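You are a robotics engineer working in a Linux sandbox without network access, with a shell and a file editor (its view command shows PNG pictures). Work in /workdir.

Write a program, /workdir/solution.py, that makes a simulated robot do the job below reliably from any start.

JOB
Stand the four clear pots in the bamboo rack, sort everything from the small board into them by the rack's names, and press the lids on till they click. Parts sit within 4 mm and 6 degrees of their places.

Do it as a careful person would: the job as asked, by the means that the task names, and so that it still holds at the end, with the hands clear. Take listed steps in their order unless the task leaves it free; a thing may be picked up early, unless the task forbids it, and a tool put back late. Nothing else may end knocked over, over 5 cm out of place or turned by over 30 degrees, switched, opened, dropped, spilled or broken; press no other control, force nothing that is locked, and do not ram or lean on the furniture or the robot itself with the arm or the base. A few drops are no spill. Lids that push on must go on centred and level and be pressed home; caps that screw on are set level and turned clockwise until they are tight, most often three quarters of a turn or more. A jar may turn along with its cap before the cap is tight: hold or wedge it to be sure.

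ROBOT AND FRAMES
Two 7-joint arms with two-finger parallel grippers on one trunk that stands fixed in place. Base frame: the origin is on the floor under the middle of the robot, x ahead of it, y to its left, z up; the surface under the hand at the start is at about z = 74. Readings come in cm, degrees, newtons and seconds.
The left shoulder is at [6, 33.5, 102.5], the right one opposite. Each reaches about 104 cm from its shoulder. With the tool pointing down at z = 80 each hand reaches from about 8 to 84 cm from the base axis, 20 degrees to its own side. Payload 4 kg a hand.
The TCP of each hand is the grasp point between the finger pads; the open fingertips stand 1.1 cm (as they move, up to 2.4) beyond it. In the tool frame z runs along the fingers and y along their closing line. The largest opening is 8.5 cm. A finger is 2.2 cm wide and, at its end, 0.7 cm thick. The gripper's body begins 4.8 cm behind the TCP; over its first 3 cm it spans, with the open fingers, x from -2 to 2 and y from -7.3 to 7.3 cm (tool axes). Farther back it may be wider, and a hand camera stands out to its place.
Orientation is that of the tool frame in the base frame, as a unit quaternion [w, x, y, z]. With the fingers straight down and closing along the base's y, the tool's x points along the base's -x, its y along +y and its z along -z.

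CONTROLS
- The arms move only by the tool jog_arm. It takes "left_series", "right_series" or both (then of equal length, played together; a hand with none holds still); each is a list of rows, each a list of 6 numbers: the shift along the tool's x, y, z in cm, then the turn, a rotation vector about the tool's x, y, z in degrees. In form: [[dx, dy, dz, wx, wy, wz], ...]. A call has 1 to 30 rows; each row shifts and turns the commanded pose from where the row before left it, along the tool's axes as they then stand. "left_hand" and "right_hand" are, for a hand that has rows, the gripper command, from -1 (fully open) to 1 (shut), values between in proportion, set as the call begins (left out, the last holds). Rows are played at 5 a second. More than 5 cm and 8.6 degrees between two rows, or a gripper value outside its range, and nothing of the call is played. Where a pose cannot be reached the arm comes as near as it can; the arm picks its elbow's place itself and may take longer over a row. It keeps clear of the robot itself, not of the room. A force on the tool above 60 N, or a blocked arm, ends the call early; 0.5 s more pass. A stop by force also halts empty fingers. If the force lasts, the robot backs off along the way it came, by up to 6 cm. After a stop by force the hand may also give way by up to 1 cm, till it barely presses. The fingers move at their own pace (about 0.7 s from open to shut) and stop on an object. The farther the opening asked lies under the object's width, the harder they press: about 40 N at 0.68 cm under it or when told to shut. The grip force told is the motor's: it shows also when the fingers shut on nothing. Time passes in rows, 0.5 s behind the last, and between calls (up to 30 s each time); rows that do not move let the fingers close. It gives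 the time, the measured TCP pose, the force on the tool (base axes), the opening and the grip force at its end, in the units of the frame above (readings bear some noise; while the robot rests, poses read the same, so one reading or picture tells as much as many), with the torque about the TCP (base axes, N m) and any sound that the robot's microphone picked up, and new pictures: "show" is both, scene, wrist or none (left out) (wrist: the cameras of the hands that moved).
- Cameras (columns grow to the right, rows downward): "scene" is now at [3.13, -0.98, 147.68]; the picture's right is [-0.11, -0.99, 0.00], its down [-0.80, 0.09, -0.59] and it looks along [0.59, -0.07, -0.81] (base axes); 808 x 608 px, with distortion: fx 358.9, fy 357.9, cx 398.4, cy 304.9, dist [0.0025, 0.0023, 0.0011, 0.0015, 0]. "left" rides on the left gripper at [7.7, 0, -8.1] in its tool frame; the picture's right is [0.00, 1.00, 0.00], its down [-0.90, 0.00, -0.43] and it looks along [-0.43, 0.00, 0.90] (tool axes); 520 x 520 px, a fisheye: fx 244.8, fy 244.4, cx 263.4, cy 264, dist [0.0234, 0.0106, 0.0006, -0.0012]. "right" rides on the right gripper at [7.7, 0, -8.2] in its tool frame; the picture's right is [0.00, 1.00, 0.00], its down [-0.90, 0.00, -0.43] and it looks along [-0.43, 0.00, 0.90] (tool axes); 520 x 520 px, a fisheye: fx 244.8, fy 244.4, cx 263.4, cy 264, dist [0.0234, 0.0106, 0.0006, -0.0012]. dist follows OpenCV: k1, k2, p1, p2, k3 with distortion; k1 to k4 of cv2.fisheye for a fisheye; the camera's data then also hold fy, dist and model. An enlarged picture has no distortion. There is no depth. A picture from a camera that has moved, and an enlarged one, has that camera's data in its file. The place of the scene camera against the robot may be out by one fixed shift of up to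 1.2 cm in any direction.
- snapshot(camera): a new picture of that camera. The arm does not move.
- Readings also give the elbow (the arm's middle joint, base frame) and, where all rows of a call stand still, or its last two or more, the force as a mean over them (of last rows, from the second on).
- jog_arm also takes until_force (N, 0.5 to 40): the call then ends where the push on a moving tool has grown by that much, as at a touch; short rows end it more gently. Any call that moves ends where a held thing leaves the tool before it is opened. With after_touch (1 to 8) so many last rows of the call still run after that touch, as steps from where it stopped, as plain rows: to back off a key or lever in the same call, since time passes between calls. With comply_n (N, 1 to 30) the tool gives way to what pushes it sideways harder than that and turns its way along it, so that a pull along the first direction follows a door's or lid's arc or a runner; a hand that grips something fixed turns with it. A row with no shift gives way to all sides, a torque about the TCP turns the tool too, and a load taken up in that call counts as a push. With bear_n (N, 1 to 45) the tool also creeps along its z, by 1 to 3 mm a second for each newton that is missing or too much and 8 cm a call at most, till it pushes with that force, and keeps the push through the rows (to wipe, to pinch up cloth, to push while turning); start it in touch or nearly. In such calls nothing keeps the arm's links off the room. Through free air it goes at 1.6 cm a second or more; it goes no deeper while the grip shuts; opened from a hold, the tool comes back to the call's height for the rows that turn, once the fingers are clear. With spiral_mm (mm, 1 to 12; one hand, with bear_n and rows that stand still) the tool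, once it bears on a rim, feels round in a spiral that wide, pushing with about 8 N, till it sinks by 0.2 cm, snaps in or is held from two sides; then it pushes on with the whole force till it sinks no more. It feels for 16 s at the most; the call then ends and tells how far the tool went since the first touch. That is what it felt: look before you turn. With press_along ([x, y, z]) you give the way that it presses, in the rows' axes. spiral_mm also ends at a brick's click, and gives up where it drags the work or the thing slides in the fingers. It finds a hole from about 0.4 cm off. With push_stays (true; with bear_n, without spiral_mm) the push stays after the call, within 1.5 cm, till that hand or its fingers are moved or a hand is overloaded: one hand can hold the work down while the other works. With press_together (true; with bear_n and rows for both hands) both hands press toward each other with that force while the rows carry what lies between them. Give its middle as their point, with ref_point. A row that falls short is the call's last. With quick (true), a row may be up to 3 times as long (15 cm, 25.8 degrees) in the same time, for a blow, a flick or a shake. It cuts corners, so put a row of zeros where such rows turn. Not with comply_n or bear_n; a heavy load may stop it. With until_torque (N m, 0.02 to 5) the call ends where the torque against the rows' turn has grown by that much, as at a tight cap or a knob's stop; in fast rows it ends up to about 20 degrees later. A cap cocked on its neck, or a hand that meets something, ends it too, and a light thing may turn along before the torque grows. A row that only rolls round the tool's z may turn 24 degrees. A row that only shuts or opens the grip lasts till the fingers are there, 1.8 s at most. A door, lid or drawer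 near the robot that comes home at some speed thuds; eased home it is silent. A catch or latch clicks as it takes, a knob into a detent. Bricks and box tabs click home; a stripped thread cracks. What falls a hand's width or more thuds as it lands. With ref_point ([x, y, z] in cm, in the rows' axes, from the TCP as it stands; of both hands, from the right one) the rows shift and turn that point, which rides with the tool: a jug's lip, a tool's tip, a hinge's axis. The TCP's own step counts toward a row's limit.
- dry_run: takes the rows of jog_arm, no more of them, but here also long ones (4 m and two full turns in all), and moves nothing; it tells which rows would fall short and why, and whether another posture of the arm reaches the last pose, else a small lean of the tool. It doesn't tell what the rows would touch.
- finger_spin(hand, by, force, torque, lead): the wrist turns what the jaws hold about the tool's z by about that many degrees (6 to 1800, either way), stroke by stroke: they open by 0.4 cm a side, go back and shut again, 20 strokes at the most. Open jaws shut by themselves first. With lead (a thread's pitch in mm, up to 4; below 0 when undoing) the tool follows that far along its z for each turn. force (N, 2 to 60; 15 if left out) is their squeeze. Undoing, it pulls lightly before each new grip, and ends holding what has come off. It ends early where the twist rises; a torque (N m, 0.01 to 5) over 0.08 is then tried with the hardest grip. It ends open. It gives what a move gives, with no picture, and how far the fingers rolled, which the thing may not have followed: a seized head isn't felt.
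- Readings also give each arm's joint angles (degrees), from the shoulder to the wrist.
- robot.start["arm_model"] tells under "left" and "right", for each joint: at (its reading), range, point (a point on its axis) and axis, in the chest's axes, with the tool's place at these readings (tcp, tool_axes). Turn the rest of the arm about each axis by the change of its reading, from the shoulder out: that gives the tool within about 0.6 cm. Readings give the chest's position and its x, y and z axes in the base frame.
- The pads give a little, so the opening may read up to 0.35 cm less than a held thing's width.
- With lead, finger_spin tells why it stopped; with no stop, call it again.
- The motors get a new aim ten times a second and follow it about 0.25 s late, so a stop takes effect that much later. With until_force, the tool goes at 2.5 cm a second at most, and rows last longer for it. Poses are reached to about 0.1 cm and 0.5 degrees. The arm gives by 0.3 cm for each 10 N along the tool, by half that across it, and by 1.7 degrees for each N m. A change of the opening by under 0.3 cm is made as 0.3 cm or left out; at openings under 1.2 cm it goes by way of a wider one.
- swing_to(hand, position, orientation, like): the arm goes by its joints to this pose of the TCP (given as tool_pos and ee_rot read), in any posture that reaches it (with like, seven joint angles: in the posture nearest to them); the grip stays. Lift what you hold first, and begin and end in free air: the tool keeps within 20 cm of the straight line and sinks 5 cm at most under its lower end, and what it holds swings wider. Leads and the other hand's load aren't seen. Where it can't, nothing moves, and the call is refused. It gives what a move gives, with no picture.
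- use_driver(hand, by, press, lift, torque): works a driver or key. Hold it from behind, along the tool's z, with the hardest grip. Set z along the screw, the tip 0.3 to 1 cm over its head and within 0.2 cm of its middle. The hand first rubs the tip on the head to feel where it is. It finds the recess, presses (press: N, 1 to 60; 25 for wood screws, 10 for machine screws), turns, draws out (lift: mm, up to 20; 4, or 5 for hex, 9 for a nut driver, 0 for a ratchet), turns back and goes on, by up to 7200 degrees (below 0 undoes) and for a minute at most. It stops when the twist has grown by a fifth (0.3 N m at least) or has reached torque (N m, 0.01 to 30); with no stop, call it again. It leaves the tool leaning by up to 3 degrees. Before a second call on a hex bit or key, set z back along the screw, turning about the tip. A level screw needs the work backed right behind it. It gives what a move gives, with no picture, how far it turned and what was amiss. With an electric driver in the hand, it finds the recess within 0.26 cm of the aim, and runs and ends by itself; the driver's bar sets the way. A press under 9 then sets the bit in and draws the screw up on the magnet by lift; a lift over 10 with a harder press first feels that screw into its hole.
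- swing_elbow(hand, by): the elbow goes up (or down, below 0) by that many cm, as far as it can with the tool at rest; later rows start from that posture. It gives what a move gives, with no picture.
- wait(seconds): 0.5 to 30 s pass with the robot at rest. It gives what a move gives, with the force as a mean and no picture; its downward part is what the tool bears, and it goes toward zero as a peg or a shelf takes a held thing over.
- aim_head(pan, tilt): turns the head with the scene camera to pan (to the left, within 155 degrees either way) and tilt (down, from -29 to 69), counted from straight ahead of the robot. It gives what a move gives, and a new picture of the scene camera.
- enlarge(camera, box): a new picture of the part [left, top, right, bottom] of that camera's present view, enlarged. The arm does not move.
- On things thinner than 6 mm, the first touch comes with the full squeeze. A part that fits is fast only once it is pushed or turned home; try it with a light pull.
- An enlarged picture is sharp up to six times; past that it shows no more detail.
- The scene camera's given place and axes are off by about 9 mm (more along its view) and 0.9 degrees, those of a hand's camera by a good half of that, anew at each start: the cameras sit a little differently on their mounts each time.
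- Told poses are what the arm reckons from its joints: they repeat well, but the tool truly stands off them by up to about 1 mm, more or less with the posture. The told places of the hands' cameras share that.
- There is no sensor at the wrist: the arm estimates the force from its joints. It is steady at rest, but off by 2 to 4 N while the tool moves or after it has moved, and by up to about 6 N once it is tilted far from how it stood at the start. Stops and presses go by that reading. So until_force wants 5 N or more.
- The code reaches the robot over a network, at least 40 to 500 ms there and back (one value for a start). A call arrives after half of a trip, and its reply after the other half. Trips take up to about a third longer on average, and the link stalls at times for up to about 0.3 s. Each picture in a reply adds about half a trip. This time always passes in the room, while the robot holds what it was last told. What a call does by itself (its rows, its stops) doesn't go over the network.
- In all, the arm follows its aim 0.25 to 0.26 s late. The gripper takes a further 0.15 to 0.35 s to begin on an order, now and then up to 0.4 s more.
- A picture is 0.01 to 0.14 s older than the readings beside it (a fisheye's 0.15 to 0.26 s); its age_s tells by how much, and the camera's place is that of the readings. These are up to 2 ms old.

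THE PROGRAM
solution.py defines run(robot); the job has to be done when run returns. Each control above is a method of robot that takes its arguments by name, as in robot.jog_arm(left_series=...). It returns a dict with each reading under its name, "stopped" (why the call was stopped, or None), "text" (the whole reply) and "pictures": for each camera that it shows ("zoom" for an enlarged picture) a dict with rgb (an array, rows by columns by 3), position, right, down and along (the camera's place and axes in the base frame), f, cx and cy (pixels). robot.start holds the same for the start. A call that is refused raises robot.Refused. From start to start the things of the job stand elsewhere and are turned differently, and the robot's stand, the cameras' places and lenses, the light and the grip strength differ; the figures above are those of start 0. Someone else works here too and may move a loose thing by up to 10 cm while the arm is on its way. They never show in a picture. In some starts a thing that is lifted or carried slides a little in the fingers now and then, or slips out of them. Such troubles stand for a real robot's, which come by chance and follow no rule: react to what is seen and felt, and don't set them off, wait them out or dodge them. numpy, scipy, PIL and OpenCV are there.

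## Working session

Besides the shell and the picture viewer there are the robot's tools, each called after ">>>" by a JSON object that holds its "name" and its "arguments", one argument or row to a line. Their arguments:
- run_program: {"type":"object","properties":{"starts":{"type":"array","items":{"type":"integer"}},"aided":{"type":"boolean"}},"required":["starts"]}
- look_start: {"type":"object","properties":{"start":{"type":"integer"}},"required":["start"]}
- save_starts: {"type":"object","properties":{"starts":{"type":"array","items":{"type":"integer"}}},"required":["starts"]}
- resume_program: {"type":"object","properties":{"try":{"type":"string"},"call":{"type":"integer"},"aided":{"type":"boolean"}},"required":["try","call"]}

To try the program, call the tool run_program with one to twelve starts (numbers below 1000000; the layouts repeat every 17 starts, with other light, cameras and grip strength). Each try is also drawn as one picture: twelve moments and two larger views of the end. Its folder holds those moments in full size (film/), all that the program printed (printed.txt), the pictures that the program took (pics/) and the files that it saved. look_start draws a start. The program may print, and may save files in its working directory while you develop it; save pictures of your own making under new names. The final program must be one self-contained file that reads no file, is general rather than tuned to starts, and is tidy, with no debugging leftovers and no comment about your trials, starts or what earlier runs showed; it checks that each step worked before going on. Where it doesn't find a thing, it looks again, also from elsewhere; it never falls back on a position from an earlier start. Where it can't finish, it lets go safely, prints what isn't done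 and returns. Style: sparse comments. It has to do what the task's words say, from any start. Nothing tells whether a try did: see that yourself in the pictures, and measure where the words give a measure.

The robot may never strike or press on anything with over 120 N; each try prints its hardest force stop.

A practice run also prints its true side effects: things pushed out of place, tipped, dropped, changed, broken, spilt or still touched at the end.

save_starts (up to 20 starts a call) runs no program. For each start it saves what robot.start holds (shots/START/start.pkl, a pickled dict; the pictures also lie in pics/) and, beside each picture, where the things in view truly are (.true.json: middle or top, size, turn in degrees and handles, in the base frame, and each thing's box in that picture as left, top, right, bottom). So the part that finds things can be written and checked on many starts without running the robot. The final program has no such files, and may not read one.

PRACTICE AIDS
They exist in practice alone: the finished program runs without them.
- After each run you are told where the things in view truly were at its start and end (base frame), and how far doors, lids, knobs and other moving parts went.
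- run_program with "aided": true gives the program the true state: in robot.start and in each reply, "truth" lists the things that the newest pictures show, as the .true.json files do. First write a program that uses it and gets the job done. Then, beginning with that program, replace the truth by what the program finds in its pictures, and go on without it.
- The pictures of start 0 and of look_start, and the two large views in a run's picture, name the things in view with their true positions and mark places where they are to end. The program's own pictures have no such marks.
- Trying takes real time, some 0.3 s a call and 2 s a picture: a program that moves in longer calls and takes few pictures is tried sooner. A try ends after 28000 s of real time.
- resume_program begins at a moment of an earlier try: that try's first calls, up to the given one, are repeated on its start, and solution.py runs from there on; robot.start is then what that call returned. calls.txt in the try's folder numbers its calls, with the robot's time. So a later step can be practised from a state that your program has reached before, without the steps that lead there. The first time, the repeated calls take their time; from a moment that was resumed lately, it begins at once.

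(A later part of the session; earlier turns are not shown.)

```bash
cd /workdir/dev && cat parts/50_world.py parts/60_arm.py
```

```text
# ---------------------------------------------------------------- what is where

def box_distance(points, middle, half):
    excess = np.abs(points - middle) - half
    return norm(np.maximum(excess, 0), axis=-1) + np.minimum(excess.max(axis=-1), 0)


def distance_to(kind, local):
    """Signed distance from points in a thing's own frame to its surface."""
    x, y, z = np.moveaxis(local, -1, 0)
    profile = np.stack([np.hypot(x, y), z], axis=-1)
    if kind == "pot":
        radius = RIM_RADIUS + np.clip(z / RIM_HEIGHT, -1, 0) * (RIM_RADIUS - FOOT_RADIUS)
        return np.hypot(profile[..., 0] - radius, np.maximum(z, 0)) - RIM_THICKNESS / 2
    if kind == "lid":
        return np.minimum(box_distance(profile, 0, (LID_RADIUS, LID_THICKNESS)), box_distance(profile, 0, (KNOB_RADIUS, KNOB_TOP)))
    if kind == "board":
        return box_distance(local, (0, 0, -BOARD_HEIGHT), (*BOARD_HALF, BOARD_HEIGHT))
    if kind == "rack":
        from_well = np.hypot(np.abs(x[..., None] - WELL_ALONG).min(axis=-1), y - WELL_BACK)
        hollow = np.minimum(WELL_RADIUS - from_well, z + RACK_HEIGHT - WELL_FLOOR - POT_FLOOR)
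        return np.maximum(box_distance(local, (0, 0, -RACK_HEIGHT), (*RACK_HALF, RACK_HEIGHT)), hollow)
    if kind == "sheet":
        c, s, _ = heading(SHEET_LEAN)
        beyond = np.stack([np.abs(x) - SHEET_HALF, np.maximum(z * s - y * c, (y - SHEET_DEPTH) * c + z * s), z - SHEET_HEIGHT])
        return norm(np.maximum(beyond, 0), axis=0) + np.minimum(beyond.max(axis=0), 0) - WIDE_BERTH
    rounding = min(HALF_SIZE[kind])
    return box_distance(local, 0, np.subtract(HALF_SIZE[kind], rounding)) - rounding


def spheres_of(kind):
    """Rows of x, y, z, radius that stand for a carried thing."""
    if kind == "pot":
        rings = [(RIM_RADIUS - 0.2, -0.2), (FOOT_RADIUS - 0.2, 0.4 - RIM_HEIGHT), (FOOT_RADIUS / 2, 0.4 - RIM_HEIGHT)]
        return np.vstack([np.c_[radius * ring(16) + z * UP, np.full(16, 0.4)] for radius, z in rings])
    if kind == "lid":
        return np.vstack([np.c_[radius * ring(16), np.full(16, PLUG_DEPTH)] for radius in (2, LID_RADIUS - PLUG_DEPTH)])
    length, width, radius = HALF_SIZE[kind]
    return np.unique([(x * (length - radius), y * (width - radius), 0, radius)
                      for x in (-1, -0.5, 0, 0.5, 1) for y in (-1, 1)], axis=0)


def height_of(kind):
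    """How far a thing's origin lies above what it stands on."""
    return {"pot": RIM_HEIGHT, "lid": PLUG_DEPTH}.get(kind) or HALF_SIZE[kind][2]


class World:
    def __init__(self):
        self.table, self.area = TABLE_GUESS, WORK_AREA
        self.rack = self.board = None
        self.sheets, self.things = [], []

    def all(self, *kinds):
        return [thing for thing in self.things if thing.kind in kinds]

    def seat(self, well, kind="pot"):
        """Where a pot's rim stands in this well, or a lid on that pot."""
        height = WELL_FLOOR + RIM_HEIGHT + (RIM_THICKNESS / 2 if kind == "lid" else 0)
        return at_height(self.rack.pose @ [WELL_ALONG[well], WELL_BACK, 0], self.table + height)

    def well_at(self, p, within):
        return next((well for well in WELLS if flat_distance(p, self.seat(well)) < within), None)

    def well_of(self, thing):
        """The well that a pot stands in, or whose pot holds a piece or bears a lid."""
        if thing.kind in WANTED:
            return self.well_at(thing.p, FOOT_RADIUS)
        upright = thing.pose.tilt < 5 and abs(thing.p[2] - self.seat(0, thing.kind)[2]) < 0.6
        return self.well_at(thing.p, 0.45) if upright else None

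    def at(self, well, *kinds):
        return [thing for thing in self.all(*kinds) if well is not None and self.well_of(thing) == well]

    def levels(self):
        return [self.table + z for z in (WELL_FLOOR + POT_FLOOR, RACK_HEIGHT, BOARD_HEIGHT, 0)]

    def ground(self, p):
        floor, rack, board, table = self.levels()
        if self.well_at(p, WELL_RADIUS) is not None:
            return floor
        for thing, half, level in (self.rack, RACK_HALF, rack), (self.board, BOARD_HALF, board):
            if thing and box(*half)(*(thing.pose.inverse() @ p)[:2]):
                return level
        return table

    def rest(self, view, piece):
        """Slide a piece along its line of sight till it lies on something."""
        length, _, height = HALF_SIZE[piece.kind]
        for level in self.levels():
            p = view.onto(piece.p, level + height)
            if self.ground(p) == level:
                break
        ends = [self.ground(p + side * (length - 0.8) * piece.pose.R[:, 0]) for side in (1, -1)]
        if level == self.table and piece.kind != "onion" and max(ends) > level:
            p = view.onto(p, (level + max(ends)) / 2 + height)
        piece.pose = Pose(p, piece.pose.R)
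        return piece

    def filled_rack(self):
        """The rack with what shows uppermost at each well."""
        parts = []
        for well, along in enumerate(WELL_ALONG):
            top = self.at(well, "lid") or self.at(well, "pot")
            parts.append(Thing(top[0].kind, Pose(self.rack.pose.inverse() @ top[0].p)) if top
                         else Thing("well", Pose(np.array([along, WELL_BACK, -WELL_BEVEL]))))
        return replace(self.rack, parts=tuple(parts))

    def move_rack(self, pose):
        for thing in [thing for thing in self.things if self.well_of(thing) is not None]:
            thing.pose = pose @ self.rack.pose.inverse() @ thing.pose
        self.rack = Thing("rack", pose)

    def gaps(self, spheres, without=()):
        """The least gap to the wall and to each thing nearby, for each set of spheres."""
        points, radii = spheres[..., :3], spheres[..., 3]
        gaps = [(points[..., 1] - self.area[1][0] - WIDE_BERTH - radii).min(axis=-1)]
        low = points[..., :2][points[..., 2] - radii < self.table + 12]
        for thing in [self.rack, self.board, *self.sheets, *self.things]:
            if thing is None or thing in without:
                continue
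            if thing.kind in ("rack", "board", "sheet") or (np.abs(low - thing.p[:2]).max(axis=1) < 11).any():
                give = 0.6 if thing.kind in WANTED and self.well_of(thing) is not None else 0
                gaps.append((distance_to(thing.kind, thing.pose.inverse() @ points) - radii).min(axis=-1) + give)
        return np.stack(gaps, axis=-1)

    def crowding(self, spheres, without=()):
        """A cost for passing close to things; infinite for touching one."""
        gaps = self.gaps(spheres, without)
        clear = (gaps.min(axis=-1) > 0.1) & ((spheres[..., 2] - spheres[..., 3]).min(axis=-1) > self.table + 0.1)
        return np.where(clear, 2 * np.sum(np.maximum(1 - gaps / 0.7, 0) ** 2, axis=-1), np.inf)


# ---------------------------------------------------------------- arms

class Link:
    """Calls the robot and keeps its newest readings."""

    def __init__(self, robot):
        self.robot, self.readings, self.snapped = robot, robot.start, False

    def __call__(self, control, **arguments):
        try:
            reply = getattr(self.robot, control)(**arguments)
        except self.robot.Refused as refusal:
            raise Setback(f"{control} was refused: {refusal}") from refusal
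        if "left_tool_pos" in reply:
            self.readings = reply
        self.snapped |= any(word in str(reply.get("heard")) for word in ("snap", "click"))
        return reply


class Chain:
    """An arm's joints, to foresee where it goes on a path."""

    def __init__(self, model, chest):
        self.zero, self.limits = np.array(model["at"], float), np.array(model["range"], float)
        self.points, self.axes = chest @ model["point"], unit(np.array(model["axis"], float)) @ chest.R.T
        self.tool = chest @ Pose(np.array(model["tcp"], float), np.array(model["tool_axes"], float).T)

    def forward(self, angles):
        motion, points, axes = Pose(np.zeros(3)), [], []
        for point, axis, angle in zip(self.points, self.axes, angles - self.zero):
            points.append(motion @ point)
            axes.append(motion.R @ axis)
            R = turn(axis * angle)
            motion = motion @ Pose(point - R @ point, R)
        return motion @ self.tool, np.array(points), np.array(axes)

    def follow(self, angles, poses):
        """The joint angles at the end and spheres for the links all along, or None near a limit."""
        allowed = np.minimum(JOINT_MARGIN, self.room(angles) - 2)
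        links = []
        for pose in poses:
            for _ in range(2):
                tool, points, axes = self.forward(angles)
                slopes = np.vstack([np.cross(axes, tool.p - points).T / 30, axes.T])
                miss = np.r_[np.degrees(pose.p - tool.p) / 30, turn_vector(pose.R @ tool.R.T)]
                angles = angles + slopes.T @ np.linalg.solve(slopes @ slopes.T + 1e-4 * np.eye(6), miss)
            if norm(miss) > 2 or (self.room(angles) < allowed).any():
                return None
            links.append(np.vstack([np.linspace(points[1], points[3], 6)[2:], np.linspace(points[3], points[5], 6)[1:]]))
        return angles, np.dstack([links, np.full((len(links), 9), LINK_RADIUS)])

    def room(self, angles):
        return np.minimum(angles - self.limits[:, 0], self.limits[:, 1] - angles)


def hand_spheres(opening, closed, load=None):
    """Rows of x, y, z, radius in the tool frame, for fingers on their way between two openings."""
    inner, tip = opening / 2, fingertip(closed)
    finger = [(x, inner + 0.35, tip - 0.35, 0.35) for x in (-0.8, 0, 0.8)]
    finger += [(x, inner + 0.65, tip - z, 0.65) for x in (-0.5, 0.5) for z in (1.3, 2.1, 2.9, 3.6)]
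    finger += [(x, inner + y, tip - z, r) for x in (-0.5, 0.5) for y, z, r in ((0.9, 4.8, 0.9), (2.1, 5.2, 1.15))]
    finger += [(0, inner / 2 + 3.7, -5.3, 1.9), (0, 5.2, -7.6, 2.1)]
    body = [(0, 0, -8.2, 4.0), (0, 0, -11.5, 4.3), (8.5, 0, -10, 3), (-4.5, 0, -11, 2.7), (5, 2.5, -15, 3), (5, -2.5, -15, 3),
            (0, 0, -16, 4.5), (0, 0, -21, 4.5), (0, 0, -26, 5.5)]
    return np.vstack([finger, np.multiply(finger, (1, -1, 1, 1)), body, *([load.spheres] if load else [])])


def carried(poses, spheres):
    points = spheres[..., :3] @ np.array([pose.R.T for pose in poses]) + np.array([pose.p for pose in poses])[:, None]
    return np.dstack([points, np.broadcast_to(spheres[..., 3], points.shape[:2])])


@dataclass
class Load:
    thing: Thing
    grip: Pose
    width: float

    @staticmethod
    def of(thing, grasp):
        grip = grasp.pose.inverse() @ thing.pose
        return Load(thing, Pose(grip.p * (1, thing.kind == "pot", 1), grip.R), grasp.width)

    @property
    def release(self):
        return min(self.width + (0.8 if self.thing.kind in WANTED else 1.6), FULL_OPENING)

    @property
    def spheres(self):
        spheres = spheres_of(self.thing.kind)
        return np.c_[self.grip @ spheres[:, :3], spheres[:, 3]]


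class Arm:
    def __init__(self, link, hand):
        start = link.readings
        self.link, self.hand, self.side = link, hand, SIDE[hand]
        self.chain = Chain(start["arm_model"][hand], Pose(np.array(start["chest position"]), np.array(start["chest axes"]).T))
        self.shoulder = self.chain.points[1]
        self.home = Pose(np.array(HOME[hand][0], float), hand_turn(HOME[hand][1]))
        _, links = self.chain.follow(np.array(HOME[hand][2], float), [self.home])
        self.parked = np.vstack([carried([self.home], hand_spheres(FULL_OPENING, FULL_OPENING))[0], links[0]])
        self.load, self.asked = None, FULL_OPENING

    def reading(self, name):
        return np.array(self.link.readings[f"{self.hand}_{name}"], float)

    @property
    def pose(self):
        return Pose(self.reading("tool_pos"), from_quaternion(self.reading("ee_rot")))

    @property
    def state(self):
        return self.pose, self.reading("joint angles")

    @property
    def width(self):
        return float(np.clip(self.reading("width"), 0, FULL_OPENING))

    def twist(self, pose):
        """The wrist's roll, counted from the one direction that it cannot pass."""
        return self.side * (yaw_and_lean(pose.R)[0] - bearing(pose.p - WRIST * pose.axis - self.shoulder)) % 360

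    def effort(self, pose):
        stretch = max(norm(pose.p + rise * UP - WRIST * pose.axis - self.shoulder) for rise in (0, 5))
        twist = self.twist(pose)
        if stretch > 71.5 or not 20 < twist < 340:
            return np.inf
        return (max(stretch - 63, 0) / 6) ** 2 + (max(45 - twist, 0) / 25) ** 2 + ((twist - 110) / 200) ** 2

    def between(self, start, stops, step=3.0, spin=6.0):
        """Poses along straight legs; the hand turns about the vertical the way that its wrist allows."""
        poses = []
        for a, b in zip([start, *stops], stops):
            (yaw, lean), (last_yaw, last_lean) = yaw_and_lean(a.R), yaw_and_lean(b.R)
            roll = self.side * (self.twist(b) - self.twist(a))
            swing = roll + wrap(last_yaw - yaw - roll)
            count = int(np.ceil(max(norm(b.p - a.p) / step, (abs(swing) + norm(last_lean - lean)) / spin)))
            poses += [Pose(a.p + t * (b.p - a.p), hand_turn(yaw + t * swing, *(lean + t * (last_lean - lean))))
                      for t in [*np.linspace(0, 1, count + 1)[1:], 1]]
        return poses

    def jog(self, rows, opening=None, **options):
        if opening is not None:
            self.asked = opening
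            options[f"{self.hand}_hand"] = float(np.clip(1 - 2 * opening / FULL_OPENING, -1, 1))
        reply = self.link("jog_arm", **{f"{self.hand}_series": rows}, **options)
        if self.load and not self.holds():
            kind, self.load = self.load.thing.kind, None
            raise Setback(f"the {kind} slipped out of the fingers")
        return reply

    def holds(self):
        return self.width > max(self.asked + 0.04, 0.2) and self.reading("gripper_force") > 2

    def play(self, poses, opening=None, **options):
        """Run through the poses; tells why it stopped, if it did."""
        steps = [a.inverse() @ b for a, b in zip([self.pose, *poses], poses)]
        rows = [step.p.tolist() + turn_vector(step.R).tolist() for step in steps]
        for first in range(0, len(rows), 30):
            reply = self.jog(rows[first:first + 30], opening, **options)
            if reply["stopped"] or "out of reach" in reply["text"]:
                return reply["stopped"] or "out of reach"
            opening = None
        return None

    def go(self, stops, opening=None):
        pace = (3.0, 6.0) if self.load else (4.5, 8.0)
        trouble = self.play(self.between(self.pose, stops, *pace), opening)
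        if not trouble and self.miss(stops[-1]) > 0.3:
            trouble = self.play(self.between(self.pose, stops[-1:]))
        if trouble or self.miss(stops[-1]) > 0.8:
            raise Setback(f"the {self.hand} hand did not arrive ({trouble})")

    def miss(self, goal):
        return norm(self.pose.p - goal.p) + 0.1 * norm(turn_vector(goal.R @ self.pose.R.T))

    def feel(self, goal, force=6.0):
        """Go slowly till the goal or a touch; tells how far short of the goal it ended."""
        start = self.pose
        self.play(self.between(start, [goal], 0.5, 2.0), until_force=force)
        return float((goal.p - self.pose.p) @ unit(goal.p - start.p))

    def squeeze(self, width, force):
        """Close by small steps from about this width till the fingers press with the force."""
        for opening in np.arange(width + 0.15, max(width - 1.9, 0.9), -0.3):
            self.jog([STILL] * 3, opening)
            if self.reading("gripper_force") > force:
                break

    def let_go(self, opening):
        self.load = None
        self.jog([STILL] * 4, opening)

    def swing(self, pose):
        self.link("swing_to", hand=self.hand, position=pose.p.tolist(), orientation=to_quaternion(pose.R), like=HOME[self.hand][2])
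```

```bash
cd /workdir/dev && cat parts/70_plan.py parts/75_eyes.py
```

```text
# ---------------------------------------------------------------- planning

@dataclass
class Option:
    """A pose of the tool to take or leave a thing. Grasps of one style allow the same placings."""
    cost: float
    pose: Pose
    opening: float
    width: float
    style: tuple = ()

    @property
    def hover(self):
        return self.pose.shifted(-HOVER * self.pose.axis)


def grips_on_pot(pot):
    for yaw, side, pitch in product(range(0, 360, 15), (1, -1), (0, 12, -12, 24, -24)):
        pose = pot.pose @ Pose(side * (RIM_RADIUS - 0.07) * heading(yaw + 90) - 0.3 * UP, hand_turn(yaw, 0, pitch))
        yield Option((pitch / 15) ** 2, pose, 2.3, 0.5, (side, pitch)), np.zeros((1, 4))


def grips_on_lid(lid):
    for yaw, pitch in product(range(0, 360, 15), (0, 10, -10, 20, -20, 28, -28, 36, -36)):
        c, s, _ = heading(abs(pitch))
        pad = lid.pose @ Pose((LID_THICKNESS + 0.2 + c + 1.1 * s) * UP, hand_turn(yaw, 0, pitch))
        pose = pad.shifted((1 - fingertip(2 * KNOB_RADIUS)) * pad.axis)
        yield Option((pitch / 20) ** 2, pose, 4.5, 2 * KNOB_RADIUS, (pitch,)), np.zeros((1, 4))


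def grips_on_piece(piece):
    length, breadth, _ = HALF_SIZE[piece.kind]
    if piece.kind == "onion":
        lines, slides = [(yaw, 0, 2 * breadth) for yaw in range(0, 360, 15)], (0, 0.35, -0.35)
    else:
        lines = [(yaw + skew, (skew / 12) ** 2, 2 * breadth) for yaw in (0, 180) for skew in (0, 12, -12, 24, -24)]
        lines, slides = lines + [(yaw, 5, 2 * length) for yaw in (90, 270)], (0, 0.6, -0.6, 1.2, -1.2, 1.8, -1.8)
    leans = (0, 0), (0, 15), (0, -15), (0, 30), (0, -30), (15, 0), (-15, 0), (30, 0), (-30, 0)
    for (yaw, cost, width), (roll, pitch), spare in product(lines, leans, (1.1, 1.9)):
        R = hand_turn(bearing(piece.pose.R[:, 0]) + yaw, roll, pitch)
        x, y, depth = np.array(list(product(slides, (0, 0.3, -0.3), (0.85, 0.7, 0.5, 0.3)))).T
        costs = (x / (0.7 if width < 2 * length else 0.25)) ** 2 + (y / 0.6) ** 2 + ((0.85 - depth) / 0.3) ** 2
        cost += (pitch / 22) ** 2 + (roll / 18) ** 2
        option = Option(cost, Pose(piece.p - fingertip(width) * R[:, 2], R), min(width + spare, FULL_OPENING), width, (width,))
        yield option, np.c_[np.c_[x, y, depth] @ R.T, costs]


class Planner:
    def __init__(self, world, arms):
        self.world, self.arms = world, arms

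    def ranked(self, arm, trials, without, load=None):
        """Options that are within reach and clear, best first. Each trial comes with rows of shift and cost."""
        options = []
        for option, shifts in trials:
            effort = arm.effort(option.pose.shifted(shifts[0, :3]))
            if effort < np.inf:
                spheres = carried([option.pose], hand_spheres(option.opening, option.width, load))
                costs = option.cost + effort + shifts[:, 3] + self.world.crowding(spheres + shifts[:, None] * (1, 1, 1, 0), without)
                options.append(replace(option, cost=costs.min(), pose=option.pose.shifted(shifts[costs.argmin(), :3])))
        return sorted((option for option in options if option.cost < np.inf), key=lambda option: option.cost)

    def grasps(self, arm, thing):
        if thing.kind in WANTED:
            return self.ranked(arm, grips_on_piece(thing), ())
        return self.ranked(arm, (grips_on_pot if thing.kind == "pot" else grips_on_lid)(thing), [thing])

    def placings(self, arm, load, spots):
        """Ways to leave a load at one of the spots, which are rows of position and cost."""
        kind, trials, without = load.thing.kind, [], [load.thing]
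        if kind in WANTED:
            turns = [(hand_turn(yaw, roll, pitch), (roll / 20) ** 2 + (pitch / 20) ** 2) for yaw in range(0, 360, 15)
                     for roll, pitch in ((0, 0), (0, 15), (0, -15), (15, 0), (-15, 0))]
        else:
            turns = [(about_z(yaw) @ load.grip.R.T, 0) for yaw in range(0, 360, 10)]
            well = self.world.well_at(spots[0], 1)
            without += [] if well is None else [self.world.rack, *self.world.at(well, "pot", *WANTED)]
        for R, cost in turns:
            slope = 0 if kind == "onion" else (R @ load.grip.R)[2, 0]
            trials.append((Option(cost + 8 * slope ** 2, Pose(-R @ load.grip.p, R), load.release, load.width), spots))
        return self.ranked(arm, trials, without, load)

    def above(self, load, pose):
        """The pose before a placing: just over the rack for a pot, else over the rims."""
        lowest = (carried([pose], load.spheres)[0] @ (0, 0, 1, -1)).min()
        clear = {"pot": RACK_HEIGHT + 1.4, "lid": WELL_FLOOR + RIM_HEIGHT + 3.2}.get(load.thing.kind, WELL_FLOOR + RIM_HEIGHT + 1.6)
        return pose.shifted(max(self.world.table + clear - lowest, 1.5) * UP)

    def route(self, arm, state, goal, opening, load=None, then=()):
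        """Stops on a clear, low way to the goal from which the arm can go on to the poses `then`, and its state there."""
        (start, angles), world = state, self.world
        spheres = hand_spheres(opening, opening, load)
        hang = max(pose.p[2] - (carried([pose], spheres)[0] @ (0, 0, 1, -1)).min() for pose in (start, goal))
        front = [world.rack.pose @ [(world.rack.pose.inverse() @ pose.p)[0], -RACK_HALF[1] - 3, 0] for pose in (start, goal)]
        corners = [[], [(goal.p[0], start.p[1])], [(start.p[0], goal.p[1])], front[1:], front]
        others = [world.seat(well) for well in WELLS
                  if min(flat_distance(world.seat(well), pose.p) for pose in (start, goal)) > 2 * RIM_RADIUS - 2]
        ways = []
        for height, corner in product((3.4, 5.6, 7.5, 10.2, 15, 22) if load else (7.5, 10.2, 15, 22), corners):
            level = world.table + height + hang
            first, last = start.raised_to(level), goal.raised_to(level)
            stops = [first, *(Pose(at_height(p, min(first.p[2], last.p[2]) if len(corner) == 1 and not load else last.p[2]), goal.R)
                              for p in corner), last]
            points = np.array([stop.p for stop in stops])
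            ways.append((0.02 * norm(np.diff(points, axis=0), axis=1).sum() + 0.3 * len(corner) + 0.3 * height, stops))
        best = np.inf, None, None
        for cost, stops in sorted(ways, key=lambda way: way[0]):
            if cost >= best[0]:
                break
            poses = arm.between(stops[0], stops[1:], 1.5)
            hand = carried(poses, spheres)
            gap = world.gaps(hand, [load.thing] if load else []).min()
            cost += 3 * max(2 - gap, 0) ** 2
            if load and load.thing.kind in WANTED:
                cost += 0.3 * sum(flat_distance(pose.p, seat) < RIM_RADIUS + 1.5 for pose in poses for seat in others)
            if gap > 0.5 and cost < best[0]:
                poses = arm.between(start, [*stops, goal, *then], 5, 12)
                end = arm.chain.follow(angles, poses)
                if end and self.clear_of_robot(arm, np.hstack([carried(poses, spheres), end[1]])):
                    best = cost, [*stops, goal], (poses[-1], end[0])
        return best[1:]

    def clear_of_robot(self, arm, spheres):
        other = next(other for other in self.arms if other is not arm).parked
        gaps = norm(spheres[..., None, :3] - other[:, :3], axis=-1) - spheres[..., None, 3] - other[:, 3]
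        links = spheres[:, -9:]
        return gaps.min() > 1.5 and self.world.gaps(links).min() > 0

    def choose(self, thing, spots, arms=None):
        """The arm and grasp that best take a thing to one of the spots."""
        plans = []
        for arm in arms or self.arms:
            styles = {}
            for grasp in self.grasps(arm, thing):
                if grasp.style not in styles:
                    styles[grasp.style] = self.placings(arm, Load.of(thing, grasp), spots)[:1]
                travel = 0.004 * norm(turn_vector(grasp.pose.R @ arm.pose.R.T)) + 0.6 * (arm.miss(grasp.hover) > 3.5)
                plans += [(grasp.cost + placing.cost + travel, arm, grasp) for placing in styles[grasp.style]]
        for _, arm, grasp in sorted(plans, key=lambda plan: plan[0])[:12]:
            _, state = self.route(arm, arm.state, grasp.hover, grasp.opening, then=[grasp.pose])
            if state and self.delivery(arm, state, Load.of(thing, grasp), spots):
                return arm, grasp
        return None

    def delivery(self, arm, state, load, spots):
        for placing in self.placings(arm, load, spots)[:6]:
            stops, _ = self.route(arm, state, self.above(load, placing.pose), load.width, load, [placing.pose])
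            if stops:
                return placing, stops
        return None

    def spots_in(self, well, kind):
        seat = self.world.seat(well, kind)
        if kind not in WANTED:
            return np.r_[seat, 0][None]
        floor = at_height(seat, self.world.levels()[0] + height_of(kind))
        inside = self.world.at(well, *WANTED)
        more = len(inside) + 1 < WANTED[kind]
        spots = []
        for radius, way, drop in product((0.3, 0.8, 1.3, 1.6, 1.9), ring(12), (0.15, 0.7, 1.3, 2, 2.8)):
            p = floor + radius * way
            packing = 3 * (1.9 - radius) + sum(flat_distance(p, other.p) for other in inside) if more else 0.3 * radius
            spots.append([*(p + drop * UP), packing + 1.5 * drop])
        return np.array(spots)

    def resting_spots(self, thing):
        """Roomy places that both arms reach, on the board if it can be."""
        world, spots = self.world, []
        (near, _), _ = world.area
        reach = max(spheres_of(thing.kind) @ (1, 0, 0, 1)) + 0.8
        for p in Chart(((near + reach + 3, 64), (-22, 24)), 0, 2.0).points.reshape(-1, 3):
            grounds = {world.ground(p + reach * way) for way in ring(8)}
            ground = grounds.pop()
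            if grounds or ground not in world.levels()[2:]:
                continue
            p = at_height(p, ground + height_of(thing.kind) + 0.15)
            room = world.gaps(np.r_[at_height(p, ground + 1), reach][None], [thing, world.board]).min()
            stretch = max(flat_distance(p, arm.shoulder) for arm in self.arms)
            cost = max(4 - room, 0) ** 2 / 3 + (max(stretch - 60, 0) / 5) ** 2 + (ground == world.table)
            spots.append([*p, cost + 0.02 * flat_distance(p, thing.p)])
        return np.array(sorted(spots, key=lambda spot: spot[3])[:12]).reshape(-1, 4)


# ---------------------------------------------------------------- looking

class Eyes:
    """Keeps the world up to date from pictures."""

    def __init__(self, link, world):
        self.link, self.world = link, world
        self.mounts = {name: Mount() for name in ("scene", *HANDS)}
        self.dismissed = []

    def overview(self):
        picture = self.link("aim_head", pan=0, tilt=50)["pictures"]["scene"]
        whole, tiles = View(picture, Mount(), self.world.table), []
        for ys in (12, 54), (-26, 16), (-64, -22):
            corners = whole.project(list(product(WORK_AREA[0], ys, [self.world.table])))
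            box = np.clip([corners.min(axis=0), corners.max(axis=0)], 0, whole.rgb.shape[1::-1])
            tiles.append(self.link("enlarge", camera="scene", box=box.astype(int).ravel().tolist())["pictures"]["zoom"])
        return View(stitch(tiles), self.mounts["scene"], self.world.table)

    def look(self, arm):
        picture = self.link("snapshot", camera=arm.hand)["pictures"][arm.hand]
        view = View(picture, self.mounts[arm.hand], self.world.table, arm.pose)
        view.hide_gripper(arm.width)
        return view

    def survey(self):
        world, view = self.world, self.overview()
        world.area = find_table(view, world.table)
        for pose in find_rack(view, world.area, world.table)[:1]:
            world.move_rack(pose)
        if not world.rack:
            raise Setback("the rack is not in sight")
        world.move_rack(fit(view, world.filled_rack(), sliding(0.6, 1.5)).pose)
        world.board = find_board(view, world.area, world.table) or world.board
        world.sheets = find_sheets(view, ((world.rack.p[0] + 3, 100), (world.area[1][0], 85)), world.table)
        self.take_stock(view, world.area)
        return view

    def take_stock(self, view, area):
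        """Note the loose things in an area. Earlier sightings stay where too few are seen now."""
        world = self.world
        for sheet in world.sheets:
            view.blank(sheet.pose @ [(x, z * np.tan(np.radians(SHEET_LEAN)), z) for x in (-SHEET_HALF, SHEET_HALF) for z in (1.5, SHEET_HEIGHT)])
        found = [self.settle(view, thing) for thing in find_pots(view, area, world.table) + find_lids(view, area, world.table + 3)]
        found += [piece for piece in self.find_pieces(view, area, world.table + BOARD_HEIGHT / 2)
                  if not world.at(world.well_at(piece.p, RIM_RADIUS + 0.5), "pot")]
        things = []
        for kind, count in EXPECTED.items():
            placed = [thing for thing in world.all(kind) if world.well_of(thing) is not None]
            doubted = [thing for thing in found if any(near(thing, other) for other in self.dismissed)]
            for thing in placed + [thing for thing in found if thing not in doubted] + world.things + doubted:
                if thing.kind == kind and count and (thing in placed or not any(near(thing, other) for other in things)):
                    things.append(thing)
                    count -= 1
        world.things = things

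    def find_pieces(self, view, area, z):
        greens = find_greens(view, area, z)
        onions = [onion for onion in find_onions(view, area, z)
                  if not any(covers(green, view.onto(onion.p, green.p[2]), 0) for green in greens)]
        return [self.world.rest(view, piece) for piece in onions + greens]

    def settle(self, view, thing):
        """Stand a pot or lid on the level below it, unless it lies askew."""
        world, free = self.world, fit_freely(view, thing, 0.2, 0.02, 2)
        levels = [world.seat(0, thing.kind)[2], *np.add(world.levels()[1:], height_of(thing.kind))]
        for level, ground in zip(levels, world.levels()):
            p = view.onto(free.pose.p, level)
            if max(world.ground(p + 3.4 * way) for way in ring(12)) == ground:
                seen = fit_freely(view, Thing(thing.kind, Pose(p)), 0.3, 0.015, 0)
                if seen.support > 0.8 * free.support and norm(seen.pose.p - p) < 0.4 + 0.04 * norm(view.pose.p - p):
                    return Thing(thing.kind, Pose(view.onto(seen.pose.p, level)))
        return Thing(thing.kind, free.pose)

    def check_rack(self, view):
        seen = fit(view, self.world.filled_rack(), sliding(0.3, 0.6))
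        if seen.support < SURE["rack"]:
            raise Setback("the rack is not where it was seen")
        self.world.move_rack(seen.pose)

    def locate(self, view, thing):
        """Update a thing from a close view; one that isn't there is forgotten."""
        world = self.world
        if thing.kind in WANTED:
            pieces = self.find_pieces(view, around(thing.p, 7), thing.p[2] - height_of(thing.kind))
            found = sorted((piece for piece in pieces if near(piece, thing)), key=lambda piece: flat_distance(piece.p, thing.p))
        else:
            found = [self.settle(view, seen) for seen in confirmed(view, thing.kind, [(0, thing.pose)])]
        if not found:
            world.things.remove(thing)
            self.dismissed.append(thing)
            raise Setback(f"the {thing.kind} is not where it was seen")
        thing.pose = found[0].pose

    def check_grip(self, view, load):
        """Measure how a pot or lid hangs in the fingers."""
        pads = view.tool @ Pose(1.2 * UP)
        slack = (0.5, 0.1, 0.4, 3, 4, 2) if load.thing.kind == "pot" else (0.4, 0.08, 0.3, 0.7, 3, 0)
        parts = (Thing("foot", Pose(-RIM_HEIGHT * UP)),) if load.thing.kind == "pot" else ()
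        seen = fit(view, Thing(load.thing.kind, view.tool @ load.grip, parts), slack, pads)
        if seen.support < 0.4:
            raise Setback(f"the {load.thing.kind} cannot be made out in the fingers")
        load.grip = view.tool.inverse() @ seen.pose

    def find_seat(self, view, well, load):
        """Where the pot or lid in hand has to go, measured in the picture that shows them both."""
        world = self.world
        if load.thing.kind == "lid":
            view.blank(view.tool @ load.grip @ np.vstack([(LID_RADIUS + 0.15) * ring(36), (LID_RADIUS + 0.15) * ring(36) + LID_THICKNESS * UP]))
        self.check_rack(view)
        if load.thing.kind == "pot":
            return world.seat(well)
        pot = world.at(well, "pot")[0]
        seen = fit(view, pot, sliding(0.15))
        return at_height(seen.pose.p if seen.support > 0.4 else pot.p, world.seat(well, "lid")[2])

    def inspect(self, view, well):
        """Note what lies in a pot."""
        world = self.world
        seat = world.seat(well)
        world.things = [thing for thing in world.things if thing not in world.at(well, *WANTED)]
        pieces = self.find_pieces(view, around(seat, 7), world.levels()[0])
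        world.things += [piece for piece in pieces if world.well_of(piece) == well]


def near(thing, other):
    return thing.kind == other.kind and flat_distance(thing.p, other.p) < (2.0 if thing.kind in WANTED else 4.0)
```

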